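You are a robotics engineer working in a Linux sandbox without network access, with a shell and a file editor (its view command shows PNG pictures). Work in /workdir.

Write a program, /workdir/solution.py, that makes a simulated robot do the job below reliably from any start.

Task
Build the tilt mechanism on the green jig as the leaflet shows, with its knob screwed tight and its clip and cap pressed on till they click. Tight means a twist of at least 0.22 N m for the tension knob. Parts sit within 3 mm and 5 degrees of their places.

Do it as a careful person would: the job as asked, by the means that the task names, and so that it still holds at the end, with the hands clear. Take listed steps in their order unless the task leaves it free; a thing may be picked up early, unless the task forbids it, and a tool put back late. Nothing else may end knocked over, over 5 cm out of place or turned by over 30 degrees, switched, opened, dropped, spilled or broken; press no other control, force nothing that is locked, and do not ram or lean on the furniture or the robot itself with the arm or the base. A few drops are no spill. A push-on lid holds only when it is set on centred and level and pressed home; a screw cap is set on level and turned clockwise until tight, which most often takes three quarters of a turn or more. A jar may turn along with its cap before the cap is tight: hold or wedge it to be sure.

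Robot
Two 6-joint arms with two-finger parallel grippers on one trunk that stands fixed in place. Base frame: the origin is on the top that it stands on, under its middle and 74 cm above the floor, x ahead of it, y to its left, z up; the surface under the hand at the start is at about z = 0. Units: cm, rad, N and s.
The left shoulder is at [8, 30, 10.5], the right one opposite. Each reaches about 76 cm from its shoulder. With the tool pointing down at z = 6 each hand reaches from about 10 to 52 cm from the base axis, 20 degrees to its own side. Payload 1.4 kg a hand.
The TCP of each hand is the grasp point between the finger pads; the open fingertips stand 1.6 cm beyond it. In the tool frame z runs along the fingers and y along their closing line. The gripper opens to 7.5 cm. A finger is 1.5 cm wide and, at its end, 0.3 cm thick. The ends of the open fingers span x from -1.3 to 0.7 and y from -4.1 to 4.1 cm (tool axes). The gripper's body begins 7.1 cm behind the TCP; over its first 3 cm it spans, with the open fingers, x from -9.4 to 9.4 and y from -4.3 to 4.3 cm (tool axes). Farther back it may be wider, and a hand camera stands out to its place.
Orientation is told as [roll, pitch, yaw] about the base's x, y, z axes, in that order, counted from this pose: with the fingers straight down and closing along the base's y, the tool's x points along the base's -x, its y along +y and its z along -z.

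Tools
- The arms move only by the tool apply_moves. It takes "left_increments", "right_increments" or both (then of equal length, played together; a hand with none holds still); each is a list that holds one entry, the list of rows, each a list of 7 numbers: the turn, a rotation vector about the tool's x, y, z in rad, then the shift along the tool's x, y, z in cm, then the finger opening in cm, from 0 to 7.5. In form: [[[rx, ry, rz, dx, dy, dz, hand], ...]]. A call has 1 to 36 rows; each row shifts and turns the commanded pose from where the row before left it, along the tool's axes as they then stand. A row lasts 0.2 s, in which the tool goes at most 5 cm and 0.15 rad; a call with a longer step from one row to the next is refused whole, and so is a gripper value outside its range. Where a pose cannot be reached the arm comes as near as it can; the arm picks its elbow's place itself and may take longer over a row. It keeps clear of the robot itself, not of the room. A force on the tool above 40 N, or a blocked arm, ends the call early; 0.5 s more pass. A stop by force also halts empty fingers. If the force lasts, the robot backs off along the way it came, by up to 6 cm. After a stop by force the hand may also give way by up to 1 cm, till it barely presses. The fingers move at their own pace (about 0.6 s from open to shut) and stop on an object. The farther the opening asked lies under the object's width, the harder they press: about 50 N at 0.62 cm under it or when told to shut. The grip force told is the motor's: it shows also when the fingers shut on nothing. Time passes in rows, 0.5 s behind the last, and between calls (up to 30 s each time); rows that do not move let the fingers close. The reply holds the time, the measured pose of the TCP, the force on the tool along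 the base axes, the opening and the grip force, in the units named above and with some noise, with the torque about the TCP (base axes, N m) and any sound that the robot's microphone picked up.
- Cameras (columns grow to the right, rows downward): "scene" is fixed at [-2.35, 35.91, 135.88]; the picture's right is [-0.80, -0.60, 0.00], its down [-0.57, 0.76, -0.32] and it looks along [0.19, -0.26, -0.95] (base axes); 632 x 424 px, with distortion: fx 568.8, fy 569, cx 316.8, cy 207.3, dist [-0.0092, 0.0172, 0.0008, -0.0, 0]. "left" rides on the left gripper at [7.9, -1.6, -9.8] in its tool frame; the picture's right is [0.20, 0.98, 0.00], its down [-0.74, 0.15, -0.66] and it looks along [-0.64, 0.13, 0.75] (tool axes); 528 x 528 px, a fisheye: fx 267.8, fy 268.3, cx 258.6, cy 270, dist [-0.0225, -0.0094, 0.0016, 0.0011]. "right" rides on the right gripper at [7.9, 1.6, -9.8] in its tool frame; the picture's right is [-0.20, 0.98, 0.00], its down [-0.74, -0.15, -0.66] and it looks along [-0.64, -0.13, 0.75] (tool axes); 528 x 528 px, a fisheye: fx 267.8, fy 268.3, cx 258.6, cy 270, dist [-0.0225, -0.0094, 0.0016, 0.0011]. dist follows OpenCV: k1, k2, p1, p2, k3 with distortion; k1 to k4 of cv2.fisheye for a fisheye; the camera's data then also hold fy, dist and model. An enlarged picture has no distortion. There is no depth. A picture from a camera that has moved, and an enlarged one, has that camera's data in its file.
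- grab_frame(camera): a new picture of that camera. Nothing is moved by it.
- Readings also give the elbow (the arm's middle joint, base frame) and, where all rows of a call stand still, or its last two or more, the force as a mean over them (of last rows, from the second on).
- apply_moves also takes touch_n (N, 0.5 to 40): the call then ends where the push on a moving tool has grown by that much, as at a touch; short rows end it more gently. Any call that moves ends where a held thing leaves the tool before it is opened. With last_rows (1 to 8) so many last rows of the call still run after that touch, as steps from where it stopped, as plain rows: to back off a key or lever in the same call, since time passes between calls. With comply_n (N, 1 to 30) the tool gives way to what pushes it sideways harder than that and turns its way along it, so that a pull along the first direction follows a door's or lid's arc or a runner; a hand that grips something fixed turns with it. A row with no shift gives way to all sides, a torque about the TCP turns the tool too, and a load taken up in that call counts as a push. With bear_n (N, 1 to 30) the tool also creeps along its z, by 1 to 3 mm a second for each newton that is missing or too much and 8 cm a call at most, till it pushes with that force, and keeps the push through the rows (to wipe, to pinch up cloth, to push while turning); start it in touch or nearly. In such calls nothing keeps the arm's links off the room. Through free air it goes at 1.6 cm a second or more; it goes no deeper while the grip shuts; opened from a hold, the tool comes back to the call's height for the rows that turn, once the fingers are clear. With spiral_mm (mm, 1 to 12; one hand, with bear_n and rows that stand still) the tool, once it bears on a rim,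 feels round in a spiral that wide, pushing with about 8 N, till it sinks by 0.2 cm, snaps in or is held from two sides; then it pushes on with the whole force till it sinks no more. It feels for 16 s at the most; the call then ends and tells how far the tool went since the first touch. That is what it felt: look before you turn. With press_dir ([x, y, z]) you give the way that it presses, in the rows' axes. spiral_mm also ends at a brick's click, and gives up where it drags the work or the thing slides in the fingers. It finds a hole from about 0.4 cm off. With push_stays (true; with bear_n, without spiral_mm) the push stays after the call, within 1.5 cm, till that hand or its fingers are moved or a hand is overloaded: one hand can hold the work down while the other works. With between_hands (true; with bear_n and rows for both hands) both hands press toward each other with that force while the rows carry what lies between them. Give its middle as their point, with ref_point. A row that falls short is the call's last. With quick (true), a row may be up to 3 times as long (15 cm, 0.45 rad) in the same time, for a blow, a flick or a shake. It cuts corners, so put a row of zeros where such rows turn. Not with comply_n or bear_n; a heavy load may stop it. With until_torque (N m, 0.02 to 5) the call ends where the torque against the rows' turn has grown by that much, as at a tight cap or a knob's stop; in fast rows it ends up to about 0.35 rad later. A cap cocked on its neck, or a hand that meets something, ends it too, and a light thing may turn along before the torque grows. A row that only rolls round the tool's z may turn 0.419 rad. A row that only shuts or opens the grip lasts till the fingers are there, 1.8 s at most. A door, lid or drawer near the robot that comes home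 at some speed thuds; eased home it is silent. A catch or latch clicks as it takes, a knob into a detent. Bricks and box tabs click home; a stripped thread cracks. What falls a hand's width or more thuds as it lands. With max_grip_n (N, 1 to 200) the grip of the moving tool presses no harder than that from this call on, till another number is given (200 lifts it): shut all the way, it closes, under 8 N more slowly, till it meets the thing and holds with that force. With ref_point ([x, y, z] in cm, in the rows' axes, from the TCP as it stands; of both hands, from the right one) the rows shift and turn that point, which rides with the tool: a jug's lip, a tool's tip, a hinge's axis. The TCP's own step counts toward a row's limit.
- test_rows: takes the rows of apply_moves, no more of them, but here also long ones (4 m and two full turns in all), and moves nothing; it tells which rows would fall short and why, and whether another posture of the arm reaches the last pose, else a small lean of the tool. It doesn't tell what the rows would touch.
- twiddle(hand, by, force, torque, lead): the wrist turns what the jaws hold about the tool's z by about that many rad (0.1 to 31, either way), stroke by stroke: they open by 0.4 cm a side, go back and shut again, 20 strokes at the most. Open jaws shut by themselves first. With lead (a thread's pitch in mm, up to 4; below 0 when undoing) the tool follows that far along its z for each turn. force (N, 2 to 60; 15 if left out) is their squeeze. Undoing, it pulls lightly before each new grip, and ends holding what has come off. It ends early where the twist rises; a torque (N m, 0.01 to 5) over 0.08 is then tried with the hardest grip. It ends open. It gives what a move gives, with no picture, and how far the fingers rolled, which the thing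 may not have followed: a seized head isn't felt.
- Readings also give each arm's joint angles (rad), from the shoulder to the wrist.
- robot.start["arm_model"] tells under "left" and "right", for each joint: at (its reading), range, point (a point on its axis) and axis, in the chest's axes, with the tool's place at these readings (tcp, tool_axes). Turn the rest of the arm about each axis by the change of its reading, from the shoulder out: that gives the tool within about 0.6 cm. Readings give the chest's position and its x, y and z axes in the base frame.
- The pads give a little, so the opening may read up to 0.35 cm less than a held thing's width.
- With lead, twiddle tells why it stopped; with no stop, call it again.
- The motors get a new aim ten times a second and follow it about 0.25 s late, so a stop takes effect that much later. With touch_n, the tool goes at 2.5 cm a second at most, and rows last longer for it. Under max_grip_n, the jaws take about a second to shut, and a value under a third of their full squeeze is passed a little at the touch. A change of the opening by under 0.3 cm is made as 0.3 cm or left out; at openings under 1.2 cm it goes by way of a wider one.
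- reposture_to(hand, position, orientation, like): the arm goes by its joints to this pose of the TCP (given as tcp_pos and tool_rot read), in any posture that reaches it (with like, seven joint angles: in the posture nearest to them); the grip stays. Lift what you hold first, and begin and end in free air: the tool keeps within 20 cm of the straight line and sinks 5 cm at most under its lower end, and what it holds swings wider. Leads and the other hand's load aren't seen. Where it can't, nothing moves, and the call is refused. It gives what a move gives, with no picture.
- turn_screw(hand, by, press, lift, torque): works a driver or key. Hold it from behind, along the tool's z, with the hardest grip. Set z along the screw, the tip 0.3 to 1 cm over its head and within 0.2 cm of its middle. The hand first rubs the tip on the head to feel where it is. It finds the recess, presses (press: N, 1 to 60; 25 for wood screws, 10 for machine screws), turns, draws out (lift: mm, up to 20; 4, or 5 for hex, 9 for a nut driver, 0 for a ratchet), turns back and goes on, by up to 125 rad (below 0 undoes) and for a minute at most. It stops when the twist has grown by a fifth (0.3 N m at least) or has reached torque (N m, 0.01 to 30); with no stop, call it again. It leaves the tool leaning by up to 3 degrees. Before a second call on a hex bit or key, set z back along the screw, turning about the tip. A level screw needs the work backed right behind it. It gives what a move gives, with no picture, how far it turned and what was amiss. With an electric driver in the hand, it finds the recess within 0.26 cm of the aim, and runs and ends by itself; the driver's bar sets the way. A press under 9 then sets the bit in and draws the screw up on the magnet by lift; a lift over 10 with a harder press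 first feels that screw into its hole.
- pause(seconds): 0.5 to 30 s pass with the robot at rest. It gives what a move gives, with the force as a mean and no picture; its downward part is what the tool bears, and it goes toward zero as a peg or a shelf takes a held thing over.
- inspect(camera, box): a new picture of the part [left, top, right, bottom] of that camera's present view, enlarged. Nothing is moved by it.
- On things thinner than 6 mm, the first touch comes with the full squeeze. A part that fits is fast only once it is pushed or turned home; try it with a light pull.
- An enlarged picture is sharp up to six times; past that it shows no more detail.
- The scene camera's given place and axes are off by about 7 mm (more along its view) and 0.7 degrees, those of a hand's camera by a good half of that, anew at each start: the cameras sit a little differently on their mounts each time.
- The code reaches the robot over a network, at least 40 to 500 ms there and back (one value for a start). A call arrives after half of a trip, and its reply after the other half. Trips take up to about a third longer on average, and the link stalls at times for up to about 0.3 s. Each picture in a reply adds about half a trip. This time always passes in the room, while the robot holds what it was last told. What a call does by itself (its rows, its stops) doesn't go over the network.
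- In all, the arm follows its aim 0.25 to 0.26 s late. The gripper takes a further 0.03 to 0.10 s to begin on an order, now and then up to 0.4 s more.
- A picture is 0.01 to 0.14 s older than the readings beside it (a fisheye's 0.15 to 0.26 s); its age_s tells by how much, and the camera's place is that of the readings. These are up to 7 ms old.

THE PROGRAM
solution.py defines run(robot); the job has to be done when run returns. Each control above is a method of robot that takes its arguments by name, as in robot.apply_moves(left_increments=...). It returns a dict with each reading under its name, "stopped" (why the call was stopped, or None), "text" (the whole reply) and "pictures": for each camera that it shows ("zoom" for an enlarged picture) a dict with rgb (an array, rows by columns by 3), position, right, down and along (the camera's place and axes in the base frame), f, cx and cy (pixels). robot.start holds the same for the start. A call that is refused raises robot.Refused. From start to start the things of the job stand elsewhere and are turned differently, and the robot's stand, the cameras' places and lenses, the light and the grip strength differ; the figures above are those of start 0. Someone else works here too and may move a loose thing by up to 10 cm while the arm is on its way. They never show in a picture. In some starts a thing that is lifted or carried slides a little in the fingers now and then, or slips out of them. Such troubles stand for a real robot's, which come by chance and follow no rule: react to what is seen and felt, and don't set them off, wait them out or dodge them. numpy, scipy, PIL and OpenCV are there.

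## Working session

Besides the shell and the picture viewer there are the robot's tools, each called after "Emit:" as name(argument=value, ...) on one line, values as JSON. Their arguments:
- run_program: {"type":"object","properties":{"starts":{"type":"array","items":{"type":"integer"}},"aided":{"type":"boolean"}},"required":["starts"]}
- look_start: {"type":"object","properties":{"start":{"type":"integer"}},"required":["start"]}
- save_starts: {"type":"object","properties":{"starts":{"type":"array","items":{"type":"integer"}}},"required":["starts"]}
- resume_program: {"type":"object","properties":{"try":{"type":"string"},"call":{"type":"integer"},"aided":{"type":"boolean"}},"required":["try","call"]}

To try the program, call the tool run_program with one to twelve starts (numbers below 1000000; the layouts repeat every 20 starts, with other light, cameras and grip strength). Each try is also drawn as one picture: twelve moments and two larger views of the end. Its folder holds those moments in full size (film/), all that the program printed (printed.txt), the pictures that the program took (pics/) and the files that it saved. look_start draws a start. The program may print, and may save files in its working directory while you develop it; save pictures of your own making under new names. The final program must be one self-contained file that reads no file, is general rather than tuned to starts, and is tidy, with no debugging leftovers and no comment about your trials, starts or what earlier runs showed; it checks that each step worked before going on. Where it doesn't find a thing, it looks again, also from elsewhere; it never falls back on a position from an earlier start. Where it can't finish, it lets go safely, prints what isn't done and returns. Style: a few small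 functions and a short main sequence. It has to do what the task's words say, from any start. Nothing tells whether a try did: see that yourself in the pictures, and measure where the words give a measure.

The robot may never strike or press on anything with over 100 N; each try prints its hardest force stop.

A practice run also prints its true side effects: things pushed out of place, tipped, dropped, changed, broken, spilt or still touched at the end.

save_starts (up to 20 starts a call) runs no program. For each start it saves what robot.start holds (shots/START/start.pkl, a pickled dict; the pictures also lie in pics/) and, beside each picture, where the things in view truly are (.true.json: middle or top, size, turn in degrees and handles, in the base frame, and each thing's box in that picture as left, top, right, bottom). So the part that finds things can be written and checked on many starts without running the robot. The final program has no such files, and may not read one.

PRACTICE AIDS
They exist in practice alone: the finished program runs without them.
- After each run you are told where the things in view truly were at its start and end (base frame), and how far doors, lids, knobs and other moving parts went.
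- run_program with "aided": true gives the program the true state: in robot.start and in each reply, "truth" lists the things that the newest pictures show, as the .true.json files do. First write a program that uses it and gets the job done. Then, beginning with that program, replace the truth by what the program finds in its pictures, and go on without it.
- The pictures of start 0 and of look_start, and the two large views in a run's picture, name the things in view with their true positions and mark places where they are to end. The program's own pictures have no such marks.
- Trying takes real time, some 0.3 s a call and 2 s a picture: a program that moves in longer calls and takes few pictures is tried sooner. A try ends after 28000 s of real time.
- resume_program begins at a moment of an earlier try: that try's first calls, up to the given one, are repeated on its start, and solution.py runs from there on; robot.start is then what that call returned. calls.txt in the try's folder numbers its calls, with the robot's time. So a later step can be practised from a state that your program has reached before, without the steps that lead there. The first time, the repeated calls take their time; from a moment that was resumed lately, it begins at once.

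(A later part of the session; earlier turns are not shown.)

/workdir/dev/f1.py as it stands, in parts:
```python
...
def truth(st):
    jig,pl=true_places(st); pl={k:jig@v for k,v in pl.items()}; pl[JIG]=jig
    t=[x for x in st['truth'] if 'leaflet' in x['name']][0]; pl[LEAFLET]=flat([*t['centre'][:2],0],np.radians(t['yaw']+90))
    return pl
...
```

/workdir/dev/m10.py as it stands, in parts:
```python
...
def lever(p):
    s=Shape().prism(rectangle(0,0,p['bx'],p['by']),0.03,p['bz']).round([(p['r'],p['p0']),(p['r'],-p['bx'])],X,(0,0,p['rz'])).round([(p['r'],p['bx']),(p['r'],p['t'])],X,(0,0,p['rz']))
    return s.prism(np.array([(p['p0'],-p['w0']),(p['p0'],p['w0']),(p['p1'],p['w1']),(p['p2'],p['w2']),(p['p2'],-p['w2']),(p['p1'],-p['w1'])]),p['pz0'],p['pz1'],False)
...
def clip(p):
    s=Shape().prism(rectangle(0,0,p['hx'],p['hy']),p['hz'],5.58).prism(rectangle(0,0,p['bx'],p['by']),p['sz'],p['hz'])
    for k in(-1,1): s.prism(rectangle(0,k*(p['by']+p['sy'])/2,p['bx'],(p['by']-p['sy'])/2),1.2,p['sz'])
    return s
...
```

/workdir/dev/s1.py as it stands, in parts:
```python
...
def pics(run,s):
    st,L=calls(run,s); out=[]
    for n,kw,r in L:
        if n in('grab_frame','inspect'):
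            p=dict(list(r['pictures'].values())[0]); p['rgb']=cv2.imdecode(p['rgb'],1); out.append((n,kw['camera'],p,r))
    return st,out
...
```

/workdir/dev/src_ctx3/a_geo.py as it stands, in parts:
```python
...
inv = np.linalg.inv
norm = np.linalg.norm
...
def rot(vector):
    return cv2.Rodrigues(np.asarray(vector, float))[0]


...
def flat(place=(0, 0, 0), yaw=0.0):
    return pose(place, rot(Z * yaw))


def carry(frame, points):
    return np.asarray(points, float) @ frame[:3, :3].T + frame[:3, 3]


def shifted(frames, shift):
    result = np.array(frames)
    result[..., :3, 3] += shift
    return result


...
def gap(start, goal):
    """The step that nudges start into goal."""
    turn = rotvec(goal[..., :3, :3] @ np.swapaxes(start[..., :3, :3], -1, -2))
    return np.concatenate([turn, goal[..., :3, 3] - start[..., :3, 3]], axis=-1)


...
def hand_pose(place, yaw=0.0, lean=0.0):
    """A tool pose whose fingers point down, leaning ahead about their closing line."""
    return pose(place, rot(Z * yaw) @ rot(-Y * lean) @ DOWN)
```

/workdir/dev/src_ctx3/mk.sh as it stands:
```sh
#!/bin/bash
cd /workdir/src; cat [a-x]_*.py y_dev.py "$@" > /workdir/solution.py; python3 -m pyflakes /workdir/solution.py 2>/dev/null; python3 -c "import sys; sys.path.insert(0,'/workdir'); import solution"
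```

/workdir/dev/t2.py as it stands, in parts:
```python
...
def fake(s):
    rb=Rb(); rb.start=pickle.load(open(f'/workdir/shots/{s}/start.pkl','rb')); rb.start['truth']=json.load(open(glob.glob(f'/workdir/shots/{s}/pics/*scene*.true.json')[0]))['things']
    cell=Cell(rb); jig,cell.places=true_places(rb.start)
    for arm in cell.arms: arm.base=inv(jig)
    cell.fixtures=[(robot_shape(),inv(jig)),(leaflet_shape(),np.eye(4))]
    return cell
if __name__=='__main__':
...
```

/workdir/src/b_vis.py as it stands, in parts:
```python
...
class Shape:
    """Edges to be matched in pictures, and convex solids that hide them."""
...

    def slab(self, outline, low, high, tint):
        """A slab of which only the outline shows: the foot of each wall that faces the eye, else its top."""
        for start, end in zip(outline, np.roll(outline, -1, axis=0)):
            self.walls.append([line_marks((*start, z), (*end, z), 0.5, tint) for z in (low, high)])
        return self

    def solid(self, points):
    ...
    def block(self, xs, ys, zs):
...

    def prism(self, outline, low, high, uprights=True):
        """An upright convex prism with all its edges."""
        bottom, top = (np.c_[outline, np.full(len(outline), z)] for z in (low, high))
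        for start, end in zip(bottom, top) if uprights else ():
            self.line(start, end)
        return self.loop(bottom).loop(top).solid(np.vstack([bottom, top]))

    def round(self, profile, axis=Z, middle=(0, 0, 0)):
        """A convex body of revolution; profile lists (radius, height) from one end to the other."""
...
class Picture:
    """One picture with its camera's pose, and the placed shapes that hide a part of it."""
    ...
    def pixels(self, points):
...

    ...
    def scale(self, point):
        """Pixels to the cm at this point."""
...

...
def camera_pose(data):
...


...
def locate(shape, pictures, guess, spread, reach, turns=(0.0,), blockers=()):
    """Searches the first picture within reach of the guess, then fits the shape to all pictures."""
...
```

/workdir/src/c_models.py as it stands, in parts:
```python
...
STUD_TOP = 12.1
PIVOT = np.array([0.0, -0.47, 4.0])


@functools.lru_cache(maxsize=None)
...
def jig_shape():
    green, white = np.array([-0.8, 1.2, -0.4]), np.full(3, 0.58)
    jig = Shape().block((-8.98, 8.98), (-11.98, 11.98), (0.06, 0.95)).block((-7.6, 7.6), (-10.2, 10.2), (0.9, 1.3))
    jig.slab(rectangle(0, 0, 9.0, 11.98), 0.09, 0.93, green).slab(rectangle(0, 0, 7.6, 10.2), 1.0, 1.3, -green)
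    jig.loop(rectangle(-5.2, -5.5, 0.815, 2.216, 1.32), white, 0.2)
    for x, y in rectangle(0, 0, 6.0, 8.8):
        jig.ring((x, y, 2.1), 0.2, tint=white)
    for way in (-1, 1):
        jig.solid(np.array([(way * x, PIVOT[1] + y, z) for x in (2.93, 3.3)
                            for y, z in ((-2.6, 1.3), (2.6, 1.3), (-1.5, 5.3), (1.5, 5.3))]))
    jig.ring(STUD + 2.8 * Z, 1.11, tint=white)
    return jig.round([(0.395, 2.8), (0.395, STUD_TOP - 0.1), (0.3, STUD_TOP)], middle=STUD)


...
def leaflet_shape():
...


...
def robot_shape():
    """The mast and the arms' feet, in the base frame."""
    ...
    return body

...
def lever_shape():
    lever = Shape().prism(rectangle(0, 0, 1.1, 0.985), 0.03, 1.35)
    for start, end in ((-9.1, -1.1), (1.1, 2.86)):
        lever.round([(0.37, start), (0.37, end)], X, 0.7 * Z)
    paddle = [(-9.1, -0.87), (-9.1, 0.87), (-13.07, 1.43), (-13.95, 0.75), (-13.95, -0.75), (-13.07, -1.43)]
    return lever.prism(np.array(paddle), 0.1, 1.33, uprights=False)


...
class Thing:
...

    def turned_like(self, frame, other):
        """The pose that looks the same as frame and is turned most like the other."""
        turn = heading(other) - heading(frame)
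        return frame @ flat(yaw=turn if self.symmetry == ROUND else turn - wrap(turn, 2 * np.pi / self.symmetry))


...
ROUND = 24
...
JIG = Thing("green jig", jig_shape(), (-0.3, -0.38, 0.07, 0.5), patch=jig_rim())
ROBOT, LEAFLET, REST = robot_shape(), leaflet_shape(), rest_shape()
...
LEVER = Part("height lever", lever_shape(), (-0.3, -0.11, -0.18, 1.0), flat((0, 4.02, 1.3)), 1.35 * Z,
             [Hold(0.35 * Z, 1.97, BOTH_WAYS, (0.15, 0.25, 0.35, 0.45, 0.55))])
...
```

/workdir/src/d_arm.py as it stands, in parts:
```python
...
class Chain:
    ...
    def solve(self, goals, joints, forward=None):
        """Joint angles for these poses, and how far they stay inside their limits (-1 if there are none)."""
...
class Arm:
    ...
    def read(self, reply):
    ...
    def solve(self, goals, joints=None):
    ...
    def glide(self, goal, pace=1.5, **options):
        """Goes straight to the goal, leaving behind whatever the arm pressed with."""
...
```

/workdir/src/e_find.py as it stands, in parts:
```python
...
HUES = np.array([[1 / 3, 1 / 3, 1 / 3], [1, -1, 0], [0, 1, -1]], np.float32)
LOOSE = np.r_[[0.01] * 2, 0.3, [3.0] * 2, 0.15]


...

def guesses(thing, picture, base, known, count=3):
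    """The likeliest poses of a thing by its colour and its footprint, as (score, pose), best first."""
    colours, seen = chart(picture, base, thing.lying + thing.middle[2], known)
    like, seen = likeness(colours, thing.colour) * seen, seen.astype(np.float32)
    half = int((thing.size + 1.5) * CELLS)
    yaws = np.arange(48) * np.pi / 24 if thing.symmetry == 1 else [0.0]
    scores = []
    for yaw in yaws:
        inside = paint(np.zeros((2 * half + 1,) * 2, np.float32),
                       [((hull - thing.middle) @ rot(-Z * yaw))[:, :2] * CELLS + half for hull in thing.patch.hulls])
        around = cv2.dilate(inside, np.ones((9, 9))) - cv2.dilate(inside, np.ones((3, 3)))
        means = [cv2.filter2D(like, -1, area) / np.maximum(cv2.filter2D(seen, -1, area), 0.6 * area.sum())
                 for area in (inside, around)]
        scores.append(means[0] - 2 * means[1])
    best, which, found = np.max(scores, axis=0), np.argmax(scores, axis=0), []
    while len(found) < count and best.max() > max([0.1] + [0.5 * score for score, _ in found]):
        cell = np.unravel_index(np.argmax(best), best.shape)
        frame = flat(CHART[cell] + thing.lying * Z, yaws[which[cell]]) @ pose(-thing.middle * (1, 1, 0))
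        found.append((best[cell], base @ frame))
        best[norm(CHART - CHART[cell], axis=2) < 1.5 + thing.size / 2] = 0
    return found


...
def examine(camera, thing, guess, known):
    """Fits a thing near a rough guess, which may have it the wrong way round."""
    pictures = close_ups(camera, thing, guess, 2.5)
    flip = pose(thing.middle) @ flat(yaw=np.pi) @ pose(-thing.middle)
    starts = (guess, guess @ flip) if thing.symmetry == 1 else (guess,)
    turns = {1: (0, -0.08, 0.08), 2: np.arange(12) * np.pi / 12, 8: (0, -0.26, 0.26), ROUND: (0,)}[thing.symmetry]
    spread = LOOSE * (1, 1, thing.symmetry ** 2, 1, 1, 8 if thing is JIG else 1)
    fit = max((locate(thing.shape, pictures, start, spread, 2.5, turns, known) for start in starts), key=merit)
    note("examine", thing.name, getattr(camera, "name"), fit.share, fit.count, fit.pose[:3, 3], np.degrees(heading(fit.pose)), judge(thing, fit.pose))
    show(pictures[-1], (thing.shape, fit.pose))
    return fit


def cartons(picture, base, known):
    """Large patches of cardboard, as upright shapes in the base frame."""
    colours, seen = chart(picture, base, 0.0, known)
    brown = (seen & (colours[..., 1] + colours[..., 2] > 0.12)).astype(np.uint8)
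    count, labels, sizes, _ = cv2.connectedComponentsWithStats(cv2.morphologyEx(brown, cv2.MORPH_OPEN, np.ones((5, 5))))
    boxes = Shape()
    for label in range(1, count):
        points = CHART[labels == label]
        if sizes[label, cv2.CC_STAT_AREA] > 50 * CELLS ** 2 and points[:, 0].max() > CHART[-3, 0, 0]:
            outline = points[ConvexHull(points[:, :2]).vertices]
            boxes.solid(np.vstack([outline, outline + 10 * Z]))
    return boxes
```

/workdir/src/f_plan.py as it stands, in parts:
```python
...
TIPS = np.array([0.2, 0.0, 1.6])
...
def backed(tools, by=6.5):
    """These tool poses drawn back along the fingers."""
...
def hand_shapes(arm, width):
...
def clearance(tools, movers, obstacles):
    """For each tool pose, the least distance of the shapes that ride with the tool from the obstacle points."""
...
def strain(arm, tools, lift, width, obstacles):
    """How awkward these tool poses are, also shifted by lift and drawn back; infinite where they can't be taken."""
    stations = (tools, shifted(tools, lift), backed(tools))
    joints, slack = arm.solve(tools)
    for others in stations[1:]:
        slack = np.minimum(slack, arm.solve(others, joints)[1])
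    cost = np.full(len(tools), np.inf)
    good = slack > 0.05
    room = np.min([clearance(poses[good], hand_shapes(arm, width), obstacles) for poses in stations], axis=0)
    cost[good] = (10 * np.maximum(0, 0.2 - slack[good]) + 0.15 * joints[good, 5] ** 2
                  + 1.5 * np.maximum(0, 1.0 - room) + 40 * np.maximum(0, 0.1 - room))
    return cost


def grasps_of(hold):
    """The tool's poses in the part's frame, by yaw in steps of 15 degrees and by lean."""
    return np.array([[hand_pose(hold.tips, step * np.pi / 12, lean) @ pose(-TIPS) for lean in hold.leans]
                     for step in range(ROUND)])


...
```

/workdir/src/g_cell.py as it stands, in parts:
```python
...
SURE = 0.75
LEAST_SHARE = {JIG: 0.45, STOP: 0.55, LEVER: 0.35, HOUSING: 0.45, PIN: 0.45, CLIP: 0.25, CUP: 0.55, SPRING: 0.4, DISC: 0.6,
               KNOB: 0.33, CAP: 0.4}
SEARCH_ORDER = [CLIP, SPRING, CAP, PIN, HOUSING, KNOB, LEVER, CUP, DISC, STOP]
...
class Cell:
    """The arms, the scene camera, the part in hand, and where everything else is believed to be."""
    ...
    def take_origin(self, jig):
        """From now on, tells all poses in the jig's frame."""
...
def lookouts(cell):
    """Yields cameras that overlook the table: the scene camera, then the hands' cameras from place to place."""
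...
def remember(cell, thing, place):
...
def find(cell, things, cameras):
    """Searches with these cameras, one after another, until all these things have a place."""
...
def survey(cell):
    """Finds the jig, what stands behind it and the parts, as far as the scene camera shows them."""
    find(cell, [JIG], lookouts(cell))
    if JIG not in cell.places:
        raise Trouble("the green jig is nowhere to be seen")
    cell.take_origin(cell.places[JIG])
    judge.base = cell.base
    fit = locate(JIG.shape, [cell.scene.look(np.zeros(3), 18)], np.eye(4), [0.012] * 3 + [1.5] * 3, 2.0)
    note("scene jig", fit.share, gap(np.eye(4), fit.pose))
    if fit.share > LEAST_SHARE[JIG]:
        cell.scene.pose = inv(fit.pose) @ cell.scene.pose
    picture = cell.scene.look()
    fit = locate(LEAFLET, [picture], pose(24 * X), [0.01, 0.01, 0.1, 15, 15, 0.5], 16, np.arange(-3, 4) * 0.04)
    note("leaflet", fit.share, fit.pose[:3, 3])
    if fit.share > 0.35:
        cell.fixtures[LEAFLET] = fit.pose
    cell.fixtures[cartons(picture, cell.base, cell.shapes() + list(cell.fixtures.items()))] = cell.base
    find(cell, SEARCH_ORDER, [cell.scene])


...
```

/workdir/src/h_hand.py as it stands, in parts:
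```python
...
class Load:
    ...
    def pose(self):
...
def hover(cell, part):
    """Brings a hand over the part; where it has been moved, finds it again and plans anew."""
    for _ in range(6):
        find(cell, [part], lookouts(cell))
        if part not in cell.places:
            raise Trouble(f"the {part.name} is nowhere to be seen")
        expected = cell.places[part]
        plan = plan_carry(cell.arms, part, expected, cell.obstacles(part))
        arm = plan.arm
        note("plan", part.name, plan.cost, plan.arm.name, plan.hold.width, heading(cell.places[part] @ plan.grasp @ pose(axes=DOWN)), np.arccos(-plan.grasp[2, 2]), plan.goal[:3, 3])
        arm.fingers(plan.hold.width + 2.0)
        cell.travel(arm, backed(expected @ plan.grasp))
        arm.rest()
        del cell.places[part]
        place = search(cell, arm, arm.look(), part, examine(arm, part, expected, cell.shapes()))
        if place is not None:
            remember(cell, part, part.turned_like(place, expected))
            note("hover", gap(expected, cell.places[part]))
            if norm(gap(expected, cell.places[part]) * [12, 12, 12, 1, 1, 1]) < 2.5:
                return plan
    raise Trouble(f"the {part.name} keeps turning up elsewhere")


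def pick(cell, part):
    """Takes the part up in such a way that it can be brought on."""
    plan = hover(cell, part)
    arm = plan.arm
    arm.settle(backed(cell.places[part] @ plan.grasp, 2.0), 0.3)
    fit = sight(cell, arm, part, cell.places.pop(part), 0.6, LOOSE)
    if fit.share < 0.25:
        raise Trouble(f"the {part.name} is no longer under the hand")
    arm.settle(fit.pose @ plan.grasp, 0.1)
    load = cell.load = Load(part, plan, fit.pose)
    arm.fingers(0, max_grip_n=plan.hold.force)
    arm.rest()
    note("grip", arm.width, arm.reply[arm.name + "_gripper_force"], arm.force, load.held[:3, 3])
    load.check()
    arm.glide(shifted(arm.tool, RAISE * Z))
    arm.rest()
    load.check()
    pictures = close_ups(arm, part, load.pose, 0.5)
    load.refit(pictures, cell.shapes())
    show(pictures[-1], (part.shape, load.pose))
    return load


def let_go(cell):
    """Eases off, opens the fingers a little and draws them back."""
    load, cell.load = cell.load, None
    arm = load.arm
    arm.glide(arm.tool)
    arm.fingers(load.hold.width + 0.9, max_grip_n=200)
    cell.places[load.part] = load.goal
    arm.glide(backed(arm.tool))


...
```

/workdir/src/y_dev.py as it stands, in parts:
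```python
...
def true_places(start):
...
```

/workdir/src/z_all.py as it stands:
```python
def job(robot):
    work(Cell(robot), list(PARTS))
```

View /workdir/pics/a.png

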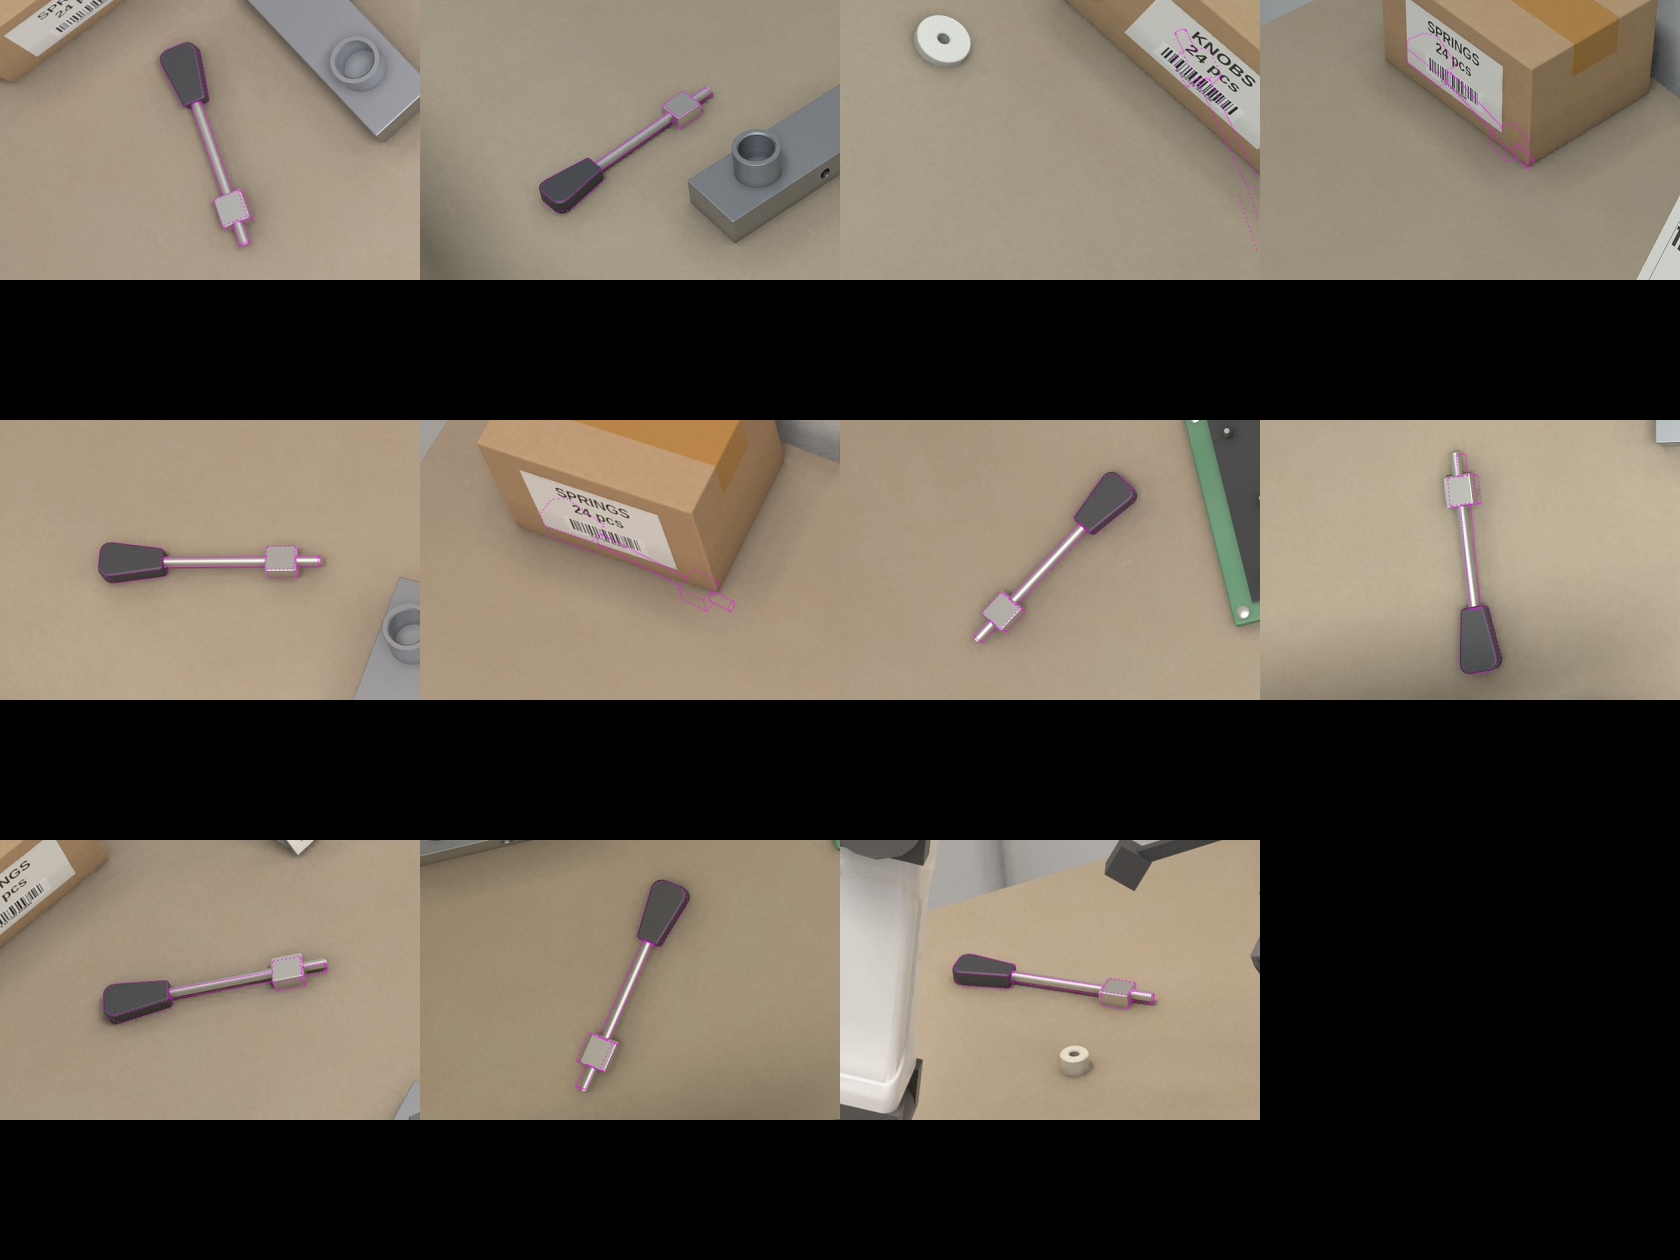

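```bash
cd /workdir/src; python3 - <<'EOF'
s=open('c_models.py').read()
s=s.replace('''    paddle = [(-9.1, -0.87), (-9.1, 0.87), (-13.07, 1.43), (-13.95, 0.75), (-13.95, -0.75), (-13.07, -1.43)]
    return lever.prism(np.array(paddle), 0.1, 1.33, uprights=False)
''','''    paddle = np.array([(-9.1, -0.87), (-9.1, 0.87), (-13.07, 1.43), (-13.95, 0.75), (-13.95, -0.75), (-13.07, -1.43)])
    return lever.slab(paddle, 0.2, 1.25, -WHITE, 0.2).solid(np.array([(x, y, z) for x, y in paddle for z in (0.2, 1.25)]))
''')
s=s.replace('''    green, white = np.array([-0.8, 1.2, -0.4]), np.full(3, 0.58)
''','').replace("white","WHITE").replace("0.93, green","0.93, GREEN").replace("-green","-GREEN")
s=s.replace('''PIVOT = np.array([0.0, -0.47, 4.0])
''','''PIVOT = np.array([0.0, -0.47, 4.0])
GREEN, WHITE = np.array([-0.8, 1.2, -0.4]), np.full(3, 0.58)
''')
s=s.replace('''    def turned_like(''','''    def spread(self, yaw=0.3, height=0.15):
        """How unsure the pose is while the thing stands somewhere near a guess."""
        return np.array([0.01, 0.01, 0.001 if self.symmetry == ROUND else yaw * self.symmetry, 3.0, 3.0, height])

    def turned_like(''')
open('c_models.py','w').write(s)
s=open('b_vis.py').read()
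s=s.replace("def slab(self, outline, low, high, tint):","def slab(self, outline, low, high, tint, pitch=0.5):").replace("(*end, z), 0.5, tint)","(*end, z), pitch, tint)")
s=s.replace("def prism(self, outline, low, high, uprights=True):","def prism(self, outline, low, high):").replace(" if uprights else ()","")
open('b_vis.py','w').write(s)
s=open('e_find.py').read()
s=s.replace("LOOSE = np.r_[[0.01] * 2, 0.3, [3.0] * 2, 0.15]\n","")
s=s.replace("spread = LOOSE * (1, 1, thing.symmetry ** 2, 1, 1, 8 if thing is JIG else 1)","spread = thing.spread(height=1.5 if thing is JIG else 0.15)")
s=s.replace('''        means = [cv2.filter2D(like, -1, area) / np.maximum(cv2.filter2D(seen, -1, area), 0.6 * area.sum())
                 for area in (inside, around)]
        scores.append(means[0] - 2 * means[1])''','''        means = [summed(like, area) / np.maximum(summed(seen, area), least * area.sum())
                 for area, least in ((inside, 0.7), (around, 0.3))]
        scores.append(means[0] - 2 * means[1])''')
s=s.replace('''def guesses(thing, picture, base, known, count=3):''','''def summed(image, area):
    return cv2.filter2D(image, -1, area, borderType=cv2.BORDER_CONSTANT)


def guesses(thing, picture, base, known, count=4):''')
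s=s.replace("cv2.morphologyEx(brown, cv2.MORPH_OPEN, np.ones((5, 5)))","cv2.morphologyEx(brown, cv2.MORPH_OPEN, np.ones((3, 3)))").replace("colours[..., 2] > 0.12)","colours[..., 2] > 0.1)")
open('e_find.py','w').write(s)
s=open('h_hand.py').read()
s=s.replace("0.6, LOOSE)","0.6, part.spread())")
open('h_hand.py','w').write(s)
s=open('i_job.py').read()
s=s.replace("0.6, LOOSE)","0.6, part.spread())")
open('i_job.py','w').write(s)
s=open('g_cell.py').read()
s=s.replace("find(cell, [JIG], lookouts(cell))","find(cell, [JIG], (cell.scene for _ in lookouts(cell)))").replace("JIG: 0.45","JIG: 0.4").replace("LEVER: 0.35","LEVER: 0.4").replace("KNOB: 0.33","KNOB: 0.38")
open('g_cell.py','w').write(s)
EOF
./mk.sh z_all.py; cd ../dev; cat > f2.py <<'EOF'
from s1 import *
from f1 import truth
import collections
S.note=lambda *a:None; S.show=lambda *a:None
class Cam:
    name='scene'
    def __init__(s,P): s.Z=[Picture(p[2],camera_pose(p[2])) for p in P if p[0]=='inspect' and p[1]=='scene']; s.W=Picture(P[0][2],camera_pose(P[0][2]))
    def look(s,point=None,radius=0):
        if point is None: return s.W
        return min(s.Z,key=lambda z:norm(z.pixels(point)[0]-z.size/2)/z.scale(point)+abs(z.size[1]/2/z.scale(point)-radius)/10)
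res=collections.defaultdict(list)
for run,s in [(18,s) for s in range(100,110)]+[(19,s) for s in range(110,120)]:
    st,P=pics(run,s); pl=truth(st); cam=Cam(P); known=[(ROBOT,np.eye(4)),(LEAFLET,pl.pop(LEAFLET))]
    j=locate(JIG.shape,[cam.look(pl[JIG][:3,3],18)],pl[JIG],[0.012]*3+[1.5]*3,3.)
    if j.share>.5:
        for z in cam.Z+[cam.W]: z.pose=pl[JIG]@inv(j.pose)@z.pose
    known.append((JIG.shape,pl[JIG])); known.append((cartons(cam.W,np.eye(4),known),np.eye(4)))
    for th in SEARCH_ORDER:
        if th not in pl: continue
        G=guesses(th,cam.W,np.eye(4),known); txt='-'
        for i,(sc,g) in enumerate(G):
            if norm(carry(g,th.middle)-carry(pl[th],th.middle))<3.5:
                f=examine(cam,th,g,known); e=gap(pl[th],th.turned_like(f.pose,pl[th])); txt=f'{i if i else ""}:{100*f.share:.0f}'+('!' if norm(e[3:])>.5 or norm(e[:3])>.07 else '')
                if f.share>LEAST_SHARE[th]: known.append((th.shape,f.pose))
                break
        res[th.name].append(txt)
for k,v in res.items(): print(f'{k:15s}',' '.join(f'{x:>6s}' for x in v))
EOF
python3 f2.py
```

```text
pin clip          :44!   :27!   :47!   :45!   :39!    :65   :62!    :52    :66   :44!   :32!    :57    :57    :56    :59    :50   :39!    :57    :60   :58!
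tension spring     :65    :74    :76    :73    :70    :60   :67!    :60    :71    :63    :70    :61    :84    :75    :63    :77    :65    :50    :60      -
knob cap           :96    :83    :87    :89    :88    :90   :91!    :84    :86    :87    :89    :89    :91    :89    :89    :82      -    :91    :88
pivot pin          :76    :82    :57    :83    :85    :78   :75!    :75    :83    :85    :77    :75    :78    :78    :74    :79    :77    :79    :84   :39!
rocker housing     :87    :93    :88    :88    :76    :66   :85!    :85    :89    :93    :96    :95    :88    :84   2:81    :90      -    :92    :93      -
tension knob       :49    :40    :51    :53   1:63    :47   :53!    :45    :64    :52    :55   1:46    :63    :55    :51    :53    :60   1:52   :50!      -
height lever       :72    :70    :73    :57      -    :60   :56!    :46    :73    :71    :43    :51    :44      -    :64   1:66    :52    :42      -  1:47!
spring cup         :74    :76    :80    :84   1:80   1:71  1:68!    :75    :76   1:79    :73    :69    :82    :79    :74    :74   1:75    :75   1:86   :63!
thrust disc        :92    :95    :94    :85    :88    :94   :78!    :92    :89    :92    :81    :97    :93    :89    :90    :76    :84    :94    :90      -
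rubber stop        :86    :89    :77    :78    :84    :87   :93!    :79    :84    :85    :87    :74    :88    :75    :78    :85    :80    :83    :92   :77!
```

```bash
cd /workdir/dev; python3 - <<'EOF'
s=open('t2.py').read()
s=s.replace("""    cell=Cell(rb); jig,cell.places=true_places(rb.start)
    for arm in cell.arms: arm.base=inv(jig)
    cell.fixtures=[(robot_shape(),inv(jig)),(leaflet_shape(),np.eye(4))]
""","""    cell=Cell(rb); jig,pl=true_places(rb.start); cell.take_origin(jig)
    for k,v in pl.items(): remember(cell,k,v)
    for t in rb.start['truth']:
        T=cell.base@flat([*t['centre'][:2],0],np.radians(t['yaw']+90))
        if 'leaflet' in t['name']: cell.fixtures[LEAFLET]=T
        if 'box' in t['name']: cell.fixtures[Shape().block((-t['size'][1]/2,t['size'][1]/2),(-t['size'][0]/2,t['size'][0]/2),(0,10))]=T
""")
open('t2.py','w').write(s)
EOF
python3 t2.py 0 1 2 3 4 5 6 7 8 9 > /tmp/a.txt & python3 t2.py 10 11 12 13 14 15 16 17 18 19 > /tmp/b.txt; wait; cat /tmp/a.txt /tmp/b.txt
```

```text
 0 stop 0.2l15|leve 1.4l25|hous 2.9l-25 0.5l45|pin 1.5r45|clip 1.0r35|cup 1.2r35|spri 1.5r35|disc 0.9r35|knob 0.4r35|cap 1.4r45 5
 1 stop 0.1l5|leve 1.2l25|hous 0.4l35|pin 1.5l45|clip 1.6l55|cup 1.0l35|spri 1.2r45|disc 0.9l35|knob 0.5r45|cap 1.6l45 4
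 2 stop 0.1l5|leve 3.4l15 1.4l15|hous 0.4l35|pin 2.7r45|clip 1.1l35|cup 1.2r45|spri 1.2r45|disc 1.1r45|knob 0.5r45|cap 1.5l45 4
 3 stop 0.1l5|leve 1.5l15|hous 3.7l5 0.4l35|pin 1.5l45|clip 1.1l45|cup 1.0l35|spri 1.2r45|disc 1.0r45|knob 0.5l45|cap 1.5l45 4
 4 stop 0.3l25|leve 1.1l25|hous 1.2l45|pin 1.5r45|clip 1.0r35|cup 1.2r35|spri 1.0r35|disc 0.9r35|knob 0.4r35|cap 2.1l55 4
 5 stop 0.1l5|leve 1.0l15|hous 2.3l-5 0.4l35|pin 1.5l45|clip 1.6l55|cup 1.2r45|spri 1.0l35|disc 1.0r45|knob 0.4l35|cap 1.5l45 4
 6 stop 0.1l5|leve XXXXX|hous 1.9l55|pin 1.5r45|clip 2.3l45*|cup 1.0l35|spri 1.2r45|disc 1.1r45|knob 0.5r45|cap 1.6l45 5
 7 stop 0.2l15|leve 1.5l25|hous 0.5l45|pin 1.5r45|clip 1.0r35|cup 1.2r35|spri 1.0r35|disc 0.9r35|knob 0.4r35|cap 3.4l-15 1.4r45 5
 8 stop 0.1l5|leve 3.4l15 1.3l15|hous 0.7l35|pin 1.7l45|clip 1.7l45|cup 1.0l35|spri 1.6r45|disc 0.9l35|knob 0.5r45|cap 1.7l45 4
 9 stop 0.2l15|leve 3.4l15 1.4l15|hous 0.4l35|pin 1.5l45|clip 0.9l25|cup 1.1l35|spri 1.6r45|disc 1.0l45|knob 0.5r45|cap 2.3l45 4
10 stop 0.1l5|leve 3.4l15 1.3l15|hous 0.4l35|pin 1.5l45|clip 2.8r65|cup 1.2r45|spri 1.0l35|disc 0.9l35|knob 0.5r45|cap 1.5l45 5
11 stop 0.1l5|leve 1.0l15|hous 0.4l35|pin 1.5r45|clip 2.3l45*|cup 1.1l45|spri 1.2r45|disc 1.0r45|knob 0.5l45|cap 2.5l45 4
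12 stop 0.1l5|leve 1.3l15|hous 0.7l35|pin 1.8r55|clip 2.5l45*|cup 1.0l35|spri 1.6r45|disc 1.0l45|knob 0.5r45|cap 1.6l45 4
13 stop 0.1l5|leve 1.4l15|hous 1.9l25|pin 1.5r45|clip 2.7r65|cup 1.0l35|spri 1.2r45|disc 1.0l45|knob 0.5r45|cap 1.5l45 4
14 stop 0.1l5|leve 2.2l15|hous 0.5l35|pin 1.6r45|clip 2.8r65|cup 1.2r45|spri 1.0l35|disc 1.0r45|knob 0.5l45|cap 1.5l45 4
15 stop 0.2l15|leve 1.2l25|hous 0.5l45|pin 1.5r45|clip 1.0r35|cup 1.2r35|spri 1.1r35|disc 0.9r35|knob 0.4r35|cap 1.4r45 4
16 stop 0.3l25|leve 3.4l15 1.3l15|hous 1.0l45|pin 1.5l45|clip 1.6l55|cup 1.2r45|spri 1.0l35|disc 0.9l35|knob 0.5r45|cap 1.6l45 4
17 stop 0.1l5|leve 1.5l15|hous 0.4l35|pin 1.6l45|clip 2.8r65|cup 1.2r45|spri 1.0l35|disc 1.0r45|knob 0.5l45|cap 1.5l45 4
18 stop 0.2l15|leve 3.1l15 1.2r25|hous 2.7l-5 0.5l45|pin 1.5r45|clip 1.1r35|cup 1.2r35|spri 3.4r65|disc 0.9r35|knob 0.8r35|cap 1.9r55 5
19 stop 0.1l5|leve 1.3l15|hous 0.4l35|pin 1.5r45|clip 1.1r45|cup 1.1r25|spri 1.0r35|disc 1.0r35|knob 0.4r35|cap 1.8r45 4
```

```bash
cd /workdir/dev; cat > t3.py <<'EOF'
from t2 import *
cell=fake(6); arm=cell.arms[0]; T=cell.places[LEVER]; print(arm.chain.limits, arm.chain.points[0])
for x in (0,-4,-7):
  for yaw in (0,np.pi):
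    for roll in (0,.1,.2,.3,-.1,-.2,-.3):
        tools=np.array([T@pose((x,0,.35),rot(X*roll))@hand_pose((0,0,0),yaw,l)@pose(-TIPS) for l in (-.25,0,.15,.35,.55)])
        j,s=arm.solve(tools); j2,s2=arm.solve(backed(tools),j)
        if s.max()>0: print(x,round(yaw),roll,s,s2,j[2])
EOF
python3 t3.py
```

```text
[[-2.58  3.02]
 [-1.54  2.06]
 [ 0.03  3.05]
 [-1.54  1.54]
 [ 0.03  3.11]
 [-2.06  2.06]] [ 5.99 29.99  6.4 ]
0 0 0 [-1.   -1.   -1.    0.15  0.27] [-1.   -1.   -1.   -1.   -0.14] [-0.25  1.25  0.25  1.58  1.43 -1.26]
0 0 0.1 [-1.    0.16  0.3   0.42  0.51] [-1.   -1.    0.01  0.19  0.28] [-0.23  0.98  0.78  1.24  1.46 -1.25]
0 0 0.2 [0.16 0.43 0.53 0.64 0.69] [-1.    0.22  0.34  0.45  0.51] [-0.22  0.84  1.06  1.    1.49 -1.24]
0 0 0.3 [0.42 0.64 0.73 0.76 0.69] [0.2  0.47 0.57 0.66 0.62] [-0.21  0.73  1.28  0.8   1.53 -1.24]
0 3 0 [ 0.24  0.08 -1.   -1.   -1.  ] [-0.12 -1.   -1.   -1.   -1.  ] [-0.31  1.26  0.24  1.68  1.72  1.82]
0 3 0.1 [ 0.38  0.29  0.23  0.03 -1.  ] [ 0.25  0.09 -0.11 -1.   -1.  ] [-0.31  0.95  0.83  1.3   1.74  1.83]
0 3 0.2 [0.38 0.29 0.23 0.13 0.01] [ 0.41  0.28  0.2   0.01 -1.  ] [-0.3   0.81  1.1   1.07  1.77  1.83]
0 3 0.3 [ 0.38  0.28  0.22  0.12 -0.01] [ 0.41  0.28  0.19  0.05 -0.11] [-0.29  0.71  1.31  0.87  1.8   1.84]
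-4 0 0 [-1.   -1.    0.05  0.17  0.23] [-1. -1. -1. -1. -1.] [-0.32  1.13  0.49  1.48  1.43 -1.33]
-4 0 0.1 [0.03 0.27 0.35 0.42 0.46] [-1.   -0.05  0.1   0.19  0.22] [-0.31  0.91  0.91  1.18  1.45 -1.32]
-4 0 0.2 [0.33 0.5  0.57 0.63 0.6 ] [0.06 0.3  0.38 0.44 0.45] [-0.3   0.78  1.16  0.97  1.48 -1.32]
-4 0 0.3 [0.54 0.7  0.74 0.67 0.6 ] [0.34 0.52 0.59 0.63 0.52] [-0.29  0.68  1.36  0.77  1.5  -1.32]
-4 3 0 [ 0.23  0.13  0.03 -1.   -1.  ] [-0.15 -1.   -1.   -1.   -1.  ] [-0.39  1.09  0.57  1.51  1.72  1.74]
-4 3 0.1 [ 0.45  0.37  0.3   0.17 -0.06] [ 0.22  0.13  0.03 -1.   -1.  ] [-0.39  0.89  0.94  1.23  1.74  1.75]
-4 3 0.2 [0.46 0.37 0.31 0.22 0.1 ] [ 0.45  0.37  0.28  0.15 -0.15] [-0.38  0.77  1.19  1.02  1.75  1.75]
-4 3 0.3 [0.46 0.37 0.31 0.21 0.09] [ 0.5   0.36  0.28  0.14 -0.01] [-0.37  0.66  1.38  0.83  1.77  1.75]
-7 0 0 [-1.    0.02  0.11  0.17  0.19] [-1. -1. -1. -1. -1.] [-0.38  1.06  0.62  1.43  1.42 -1.39]
-7 0 0.1 [0.18 0.32 0.37 0.41 0.42] [-1.    0.05  0.13  0.17  0.17] [-0.37  0.88  0.97  1.16  1.44 -1.38]
-7 0 0.2 [0.41 0.53 0.58 0.61 0.53] [0.17 0.34 0.39 0.42 0.4 ] [-0.36  0.75  1.21  0.95  1.46 -1.38]
-7 0 0.3 [0.61 0.73 0.68 0.61 0.53] [0.41 0.55 0.6  0.56 0.44] [-0.36  0.65  1.4   0.76  1.48 -1.38]
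-7 3 0 [ 0.21  0.15  0.08 -0.07 -1.  ] [-1. -1. -1. -1. -1.] [-0.45  1.04  0.66  1.45  1.72  1.68]
-7 3 0.1 [0.43 0.39 0.34 0.24 0.08] [ 0.2   0.15  0.08 -0.1  -1.  ] [-0.45  0.87  0.99  1.2   1.73  1.68]
-7 3 0.2 [0.53 0.43 0.37 0.28 0.17] [0.43 0.39 0.34 0.22 0.02] [-0.44  0.74  1.23  0.99  1.74  1.69]
-7 3 0.3 [0.53 0.43 0.37 0.28 0.16] [0.57 0.43 0.34 0.21 0.06] [-0.44  0.64  1.42  0.8   1.76  1.69]
```

```bash
cd /workdir/src; python3 - <<'EOF'
s=open('f_plan.py').read()
old=s[s.index("    stations = (tools, shifted"):s.index("def grasps_of")]
new='''    stations = (tools, shifted(tools, lift), backed(tools, 3.0), backed(tools))
    joints, slack = arm.solve(tools)
    for others in stations[1:3]:
        slack = np.minimum(slack, arm.solve(others, joints)[1])
    cost = np.full(len(tools), np.inf)
    good = slack > 0.05
    slack = np.clip(arm.solve(stations[3], joints)[1], -0.1, slack)
    room = np.min([clearance(poses[good], hand_shapes(arm, width), obstacles) for poses in stations], axis=0)
    cost[good] = (10 * np.maximum(0, 0.2 - slack[good]) + 0.15 * joints[good, 5] ** 2
                  + 1.5 * np.maximum(0, 1.0 - room) + 40 * np.maximum(0, 0.1 - room))
    return cost


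def withdrawn(arm, tool):
    """The tool's pose drawn back along the fingers, less far where the arm's reach ends."""
    tools = np.array([backed(tool, by) for by in (6.5, 5.0, 4.0, 3.0)])
    return tools[np.argmax(np.r_[arm.solve(tools[:-1])[1] > 0.04, True])]


'''
s=s.replace(old,new)
open('f_plan.py','w').write(s)
s=open('h_hand.py').read()
s=s.replace("backed(expected @ plan.grasp)","withdrawn(arm, expected @ plan.grasp)").replace("arm.glide(backed(arm.tool))","arm.glide(withdrawn(arm, arm.tool))")
open('h_hand.py','w').write(s)
EOF
./mk.sh z_all.py; cd ../dev; python3 t2.py 6 10 13 18 & python3 t2.py 0 7 14 11; wait
```

```text
 0 stop 0.2l15|leve 1.4l25|hous 2.9l-25 0.5l45|pin 1.5r45|clip 1.0r35|cup 1.2r35|spri 1.5r35|disc 0.9r35|knob 0.4r35|cap 1.4r45 6
 6 stop 0.1l5|leve 4.6l45|hous 1.9l55|pin 1.5r45|clip 2.3l45*|cup 1.0l35|spri 1.2r45|disc 1.1r45|knob 0.5r45|cap 1.6l45 6
10 stop 0.1l5|leve 3.4l15 1.3l15|hous 0.4l35|pin 1.5l45|clip 2.8r65|cup 1.2r45|spri 1.0l35|disc 0.9l35|knob 0.5r45|cap 1.5l45 5
 7 stop 0.2l15|leve 1.5l25|hous 0.5l45|pin 1.5r45|clip 1.0r35|cup 1.2r35|spri 1.0r35|disc 0.9r35|knob 0.4r35|cap 3.4l-15 1.4r45 7
13 stop 0.1l5|leve 1.4l15|hous 2.2l25|pin 1.5r45|clip 2.7r65|cup 1.0l35|spri 1.2r45|disc 1.0l45|knob 0.5r45|cap 1.5l45 5
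14 stop 0.1l5|leve 2.2l15|hous 0.5l35|pin 1.6r45|clip 2.8r65|cup 1.2r45|spri 1.0l35|disc 1.0r45|knob 0.5l45|cap 1.5l45 4
11 stop 0.1l5|leve 1.0l15|hous 0.4l35|pin 1.5r45|clip 2.3l45*|cup 1.1l45|spri 1.2r45|disc 1.0r45|knob 0.5l45|cap 2.5l45 5
18 stop 0.2l15|leve 3.1l15 1.2r25|hous 2.7l-5 0.5l45|pin 1.5r45|clip 1.1r35|cup 1.2r35|spri 3.4r65|disc 0.9r35|knob 0.8r35|cap 1.9r55 6
```

Emit:
run_program(starts=[106,110,102,118], aided=true)

```text
start 106: the program ran to its end; ended at 175 s after 134 calls; force stops 0; side effects: none; picture: runs/020_start106/film.png
truly, at the start (base frame, cm): rubber stop middle [22.2, 9.6, 0.7], turned 127.0 degrees; height lever middle [52.6, 48.8, 0.7], turned -148.0 degrees; rocker housing middle [44.7, 32.3, 2.6], turned 164.0 degrees; pivot pin middle [34.5, -10.1, 2.6], turned -76.0 degrees; spring cup middle [15.0, -2.2, 0.6], turned -149.0 degrees; tension spring middle [43.0, -23.4, 2.0], turned 15.0 degrees; thrust disc middle [24.8, -31.0, 0.5], turned -169.0 degrees; pin clip middle [35.8, -14.8, 3.8], turned -76.0 degrees; tension knob middle [42.2, -33.3, 1.5], turned 119.0 degrees; knob cap middle [23.5, 24.5, 0.9], turned -125.0 degrees; pin rest middle [35.2, -12.4, 1.4], turned -76.0 degrees; mounting plate middle [41.4, 8.0, 6.6], turned -90.0 degrees; stock box middle [68.9, -38.0, 5.0], turned -92.0 degrees; tilt mechanism leaflet middle [66.2, 5.8, 13.3], turned -91.0 degrees; stock box middle [69.9, 55.0, 4.5], turned -87.0 degrees
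truly, at the end (base frame, cm): rubber stop middle [41.3, 15.4, 2.0], turned 157.0 degrees; height lever middle [52.6, 48.8, 0.7], turned -148.0 degrees; rocker housing middle [44.7, 32.3, 2.6], turned 164.0 degrees; pivot pin middle [34.5, -10.1, 2.6], turned -76.0 degrees; spring cup middle [15.0, -2.2, 0.6], turned -149.0 degrees; tension spring middle [43.0, -23.4, 2.0], turned 15.0 degrees; thrust disc middle [24.8, -31.0, 0.5], turned -169.0 degrees; pin clip middle [35.8, -14.8, 3.8], turned -76.0 degrees; tension knob middle [42.2, -33.3, 1.5], turned 119.0 degrees; knob cap middle [23.5, 24.5, 0.9], turned -125.0 degrees
no hand can take the height lever where it lies
no hand can take the height lever where it lies
no hand can take the height lever where it lies
Stopped: no hand can take the height lever where it lies. Not fitted: height lever, rocker housing, pivot pin, pin clip, spring cup, tension spring, thrust disc, tension knob, knob cap.

start 110: the program ran to its end; ended at 1462 s after 938 calls; force stops 0; side effects: none; picture: runs/020_start110/film.png
truly, at the start (base frame, cm): rubber stop middle [22.7, 30.0, 0.7], turned -92.0 degrees; height lever middle [49.1, 53.2, 0.7], turned 77.0 degrees; rocker housing middle [50.3, 40.9, 2.6], turned 8.0 degrees; pivot pin middle [44.5, -15.7, 2.6], turned -112.0 degrees; spring cup middle [34.3, -33.9, 0.6], turned -102.0 degrees; tension spring middle [21.7, -13.2, 2.0], turned 133.0 degrees; thrust disc middle [22.8, 8.6, 0.5], turned -171.0 degrees; pin clip middle [42.8, -20.3, 3.8], turned -112.0 degrees; tension knob middle [59.3, -19.4, 1.5], turned 76.0 degrees; knob cap middle [24.8, 15.6, 0.9], turned -63.0 degrees; pin rest middle [43.7, -18.1, 1.4], turned -112.0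 degrees; mounting plate middle [41.4, 8.0, 6.6], turned -90.0 degrees; stock box middle [68.9, -38.0, 5.0], turned -92.0 degrees; tilt mechanism leaflet middle [65.7, 11.1, 13.3], turned -91.0 degrees; stock box middle [69.9, 55.0, 4.5], turned -87.0 degrees
truly, at the end (base frame, cm): height lever middle [36.0, 11.9, 2.0], turned -90.0 degrees; rocker housing middle [41.5, 8.0, 5.4], turned -90.0 degrees; pivot pin middle [41.4, 7.4, 3.9], turned -90.0 degrees; spring cup middle [41.5, 1.8, 6.0], turned -42.0 degrees; tension spring middle [41.5, 1.9, 7.7], turned 164.0 degrees; thrust disc middle [41.5, 1.7, 10.1], turned -156.0 degrees; pin clip middle [45.3, 7.4, 4.1], turned -88.0 degrees; tension knob middle [41.4, 1.7, 12.1], turned 61.0 degrees; knob cap middle [41.4, 1.7, 13.7], turned -78.0 degrees

start 102: the program ran to its end; ended at 1064 s after 700 calls; force stops 0; side effects: none; picture: runs/020_start102/film.png
truly, at the start (base frame, cm): rubber stop middle [41.9, 25.4, 0.7], turned 79.0 degrees; height lever middle [37.0, 49.8, 0.7], turned 147.0 degrees; rocker housing middle [33.2, 32.7, 2.6], turned 7.0 degrees; pivot pin middle [25.0, -1.7, 2.6], turned -102.0 degrees; spring cup middle [47.9, -9.5, 0.6], turned 15.0 degrees; tension spring middle [38.2, -15.2, 2.0], turned 67.0 degrees; thrust disc middle [56.1, -19.6, 0.5], turned -110.0 degrees; pin clip middle [24.1, -6.4, 3.8], turned -102.0 degrees; tension knob middle [40.7, -28.7, 1.5], turned 121.0 degrees; knob cap middle [55.7, 40.1, 0.9], turned 6.0 degrees; mounting plate middle [41.4, 8.0, 6.6], turned -90.0 degrees; stock box middle [68.9, -38.0, 5.0], turned -92.0 degrees; pin rest middle [24.6, -4.1, 1.4], turned -102.0 degrees; tilt mechanism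 leaflet middle [63.6, 6.0, 13.3], turned -87.0 degrees; stock box middle [69.9, 55.0, 4.5], turned -87.0 degrees
truly, at the end (base frame, cm): height lever middle [36.0, 12.0, 2.0], turned -90.0 degrees; rocker housing middle [41.4, 8.0, 5.4], turned -90.0 degrees; pivot pin middle [41.3, 7.5, 3.9], turned -90.0 degrees; spring cup middle [47.9, -9.5, 0.6], turned 15.0 degrees; tension spring middle [38.2, -15.2, 2.0], turned 67.0 degrees; thrust disc middle [56.1, -19.6, 0.5], turned -110.0 degrees; pin clip middle [45.2, 7.5, 4.1], turned -93.0 degrees; tension knob middle [40.7, -28.7, 1.5], turned 121.0 degrees; knob cap middle [55.7, 40.1, 0.9], turned 6.0 degrees
the spring cup keeps turning up elsewhere
the spring cup keeps turning up elsewhere
the spring cup keeps turning up elsewhere
Stopped: the spring cup keeps turning up elsewhere. Not fitted: spring cup, tension spring, thrust disc, tension knob, knob cap.

start 118: the program ran to its end; ended at 875 s after 650 calls; force stops 0; side effects: none; picture: runs/020_start118/film.png
truly, at the start (base frame, cm): rubber stop middle [22.6, 0.0, 0.7], turned -137.0 degrees; height lever middle [48.6, 32.3, 0.7], turned 87.0 degrees; rocker housing middle [40.3, 42.0, 2.6], turned 158.0 degrees; pivot pin middle [42.9, -20.4, 2.6], turned -113.0 degrees; spring cup middle [24.1, -15.9, 0.6], turned -103.0 degrees; tension spring middle [66.0, -23.6, 2.0], turned -166.0 degrees; thrust disc middle [47.0, -33.8, 0.5], turned 15.0 degrees; pin clip middle [41.1, -24.9, 3.8], turned -113.0 degrees; tension knob middle [15.9, -40.0, 1.5], turned 10.0 degrees; knob cap middle [43.3, 15.5, 0.9], turned 27.0 degrees; pin rest middle [42.1, -22.7, 1.4], turned -113.0 degrees; mounting plate middle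 [41.4, -2.0, 6.6], turned -90.0 degrees; stock box middle [69.9, 45.0, 4.5], turned -87.0 degrees; stock box middle [68.9, -48.0, 5.0], turned -92.0 degrees; tilt mechanism leaflet middle [64.2, 2.0, 13.3], turned -95.0 degrees
truly, at the end (base frame, cm): rubber stop middle [41.4, 5.4, 2.0], turned -104.0 degrees; height lever middle [19.9, -0.4, 0.7], turned -43.0 degrees; rocker housing middle [40.3, 42.0, 2.6], turned 158.0 degrees; pivot pin middle [42.9, -20.4, 2.6], turned -113.0 degrees; spring cup middle [24.1, -15.9, 0.6], turned -103.0 degrees; tension spring middle [66.0, -23.6, 2.0], turned -166.0 degrees; thrust disc middle [47.0, -33.8, 0.5], turned 15.0 degrees; pin clip middle [41.1, -24.9, 3.8], turned -113.0 degrees; tension knob middle [15.9, -40.0, 1.5], turned 10.0 degrees; knob cap middle [43.3, 15.5, 0.9], turned 27.0 degrees
the height lever doesn't go into its seat
the height lever doesn't go into its seat
the height lever doesn't go into its seat
Stopped: the height lever doesn't go into its seat. Not fitted: height lever, rocker housing, pivot pin, pin clip, spring cup, tension spring, thrust disc, tension knob, knob cap.
```

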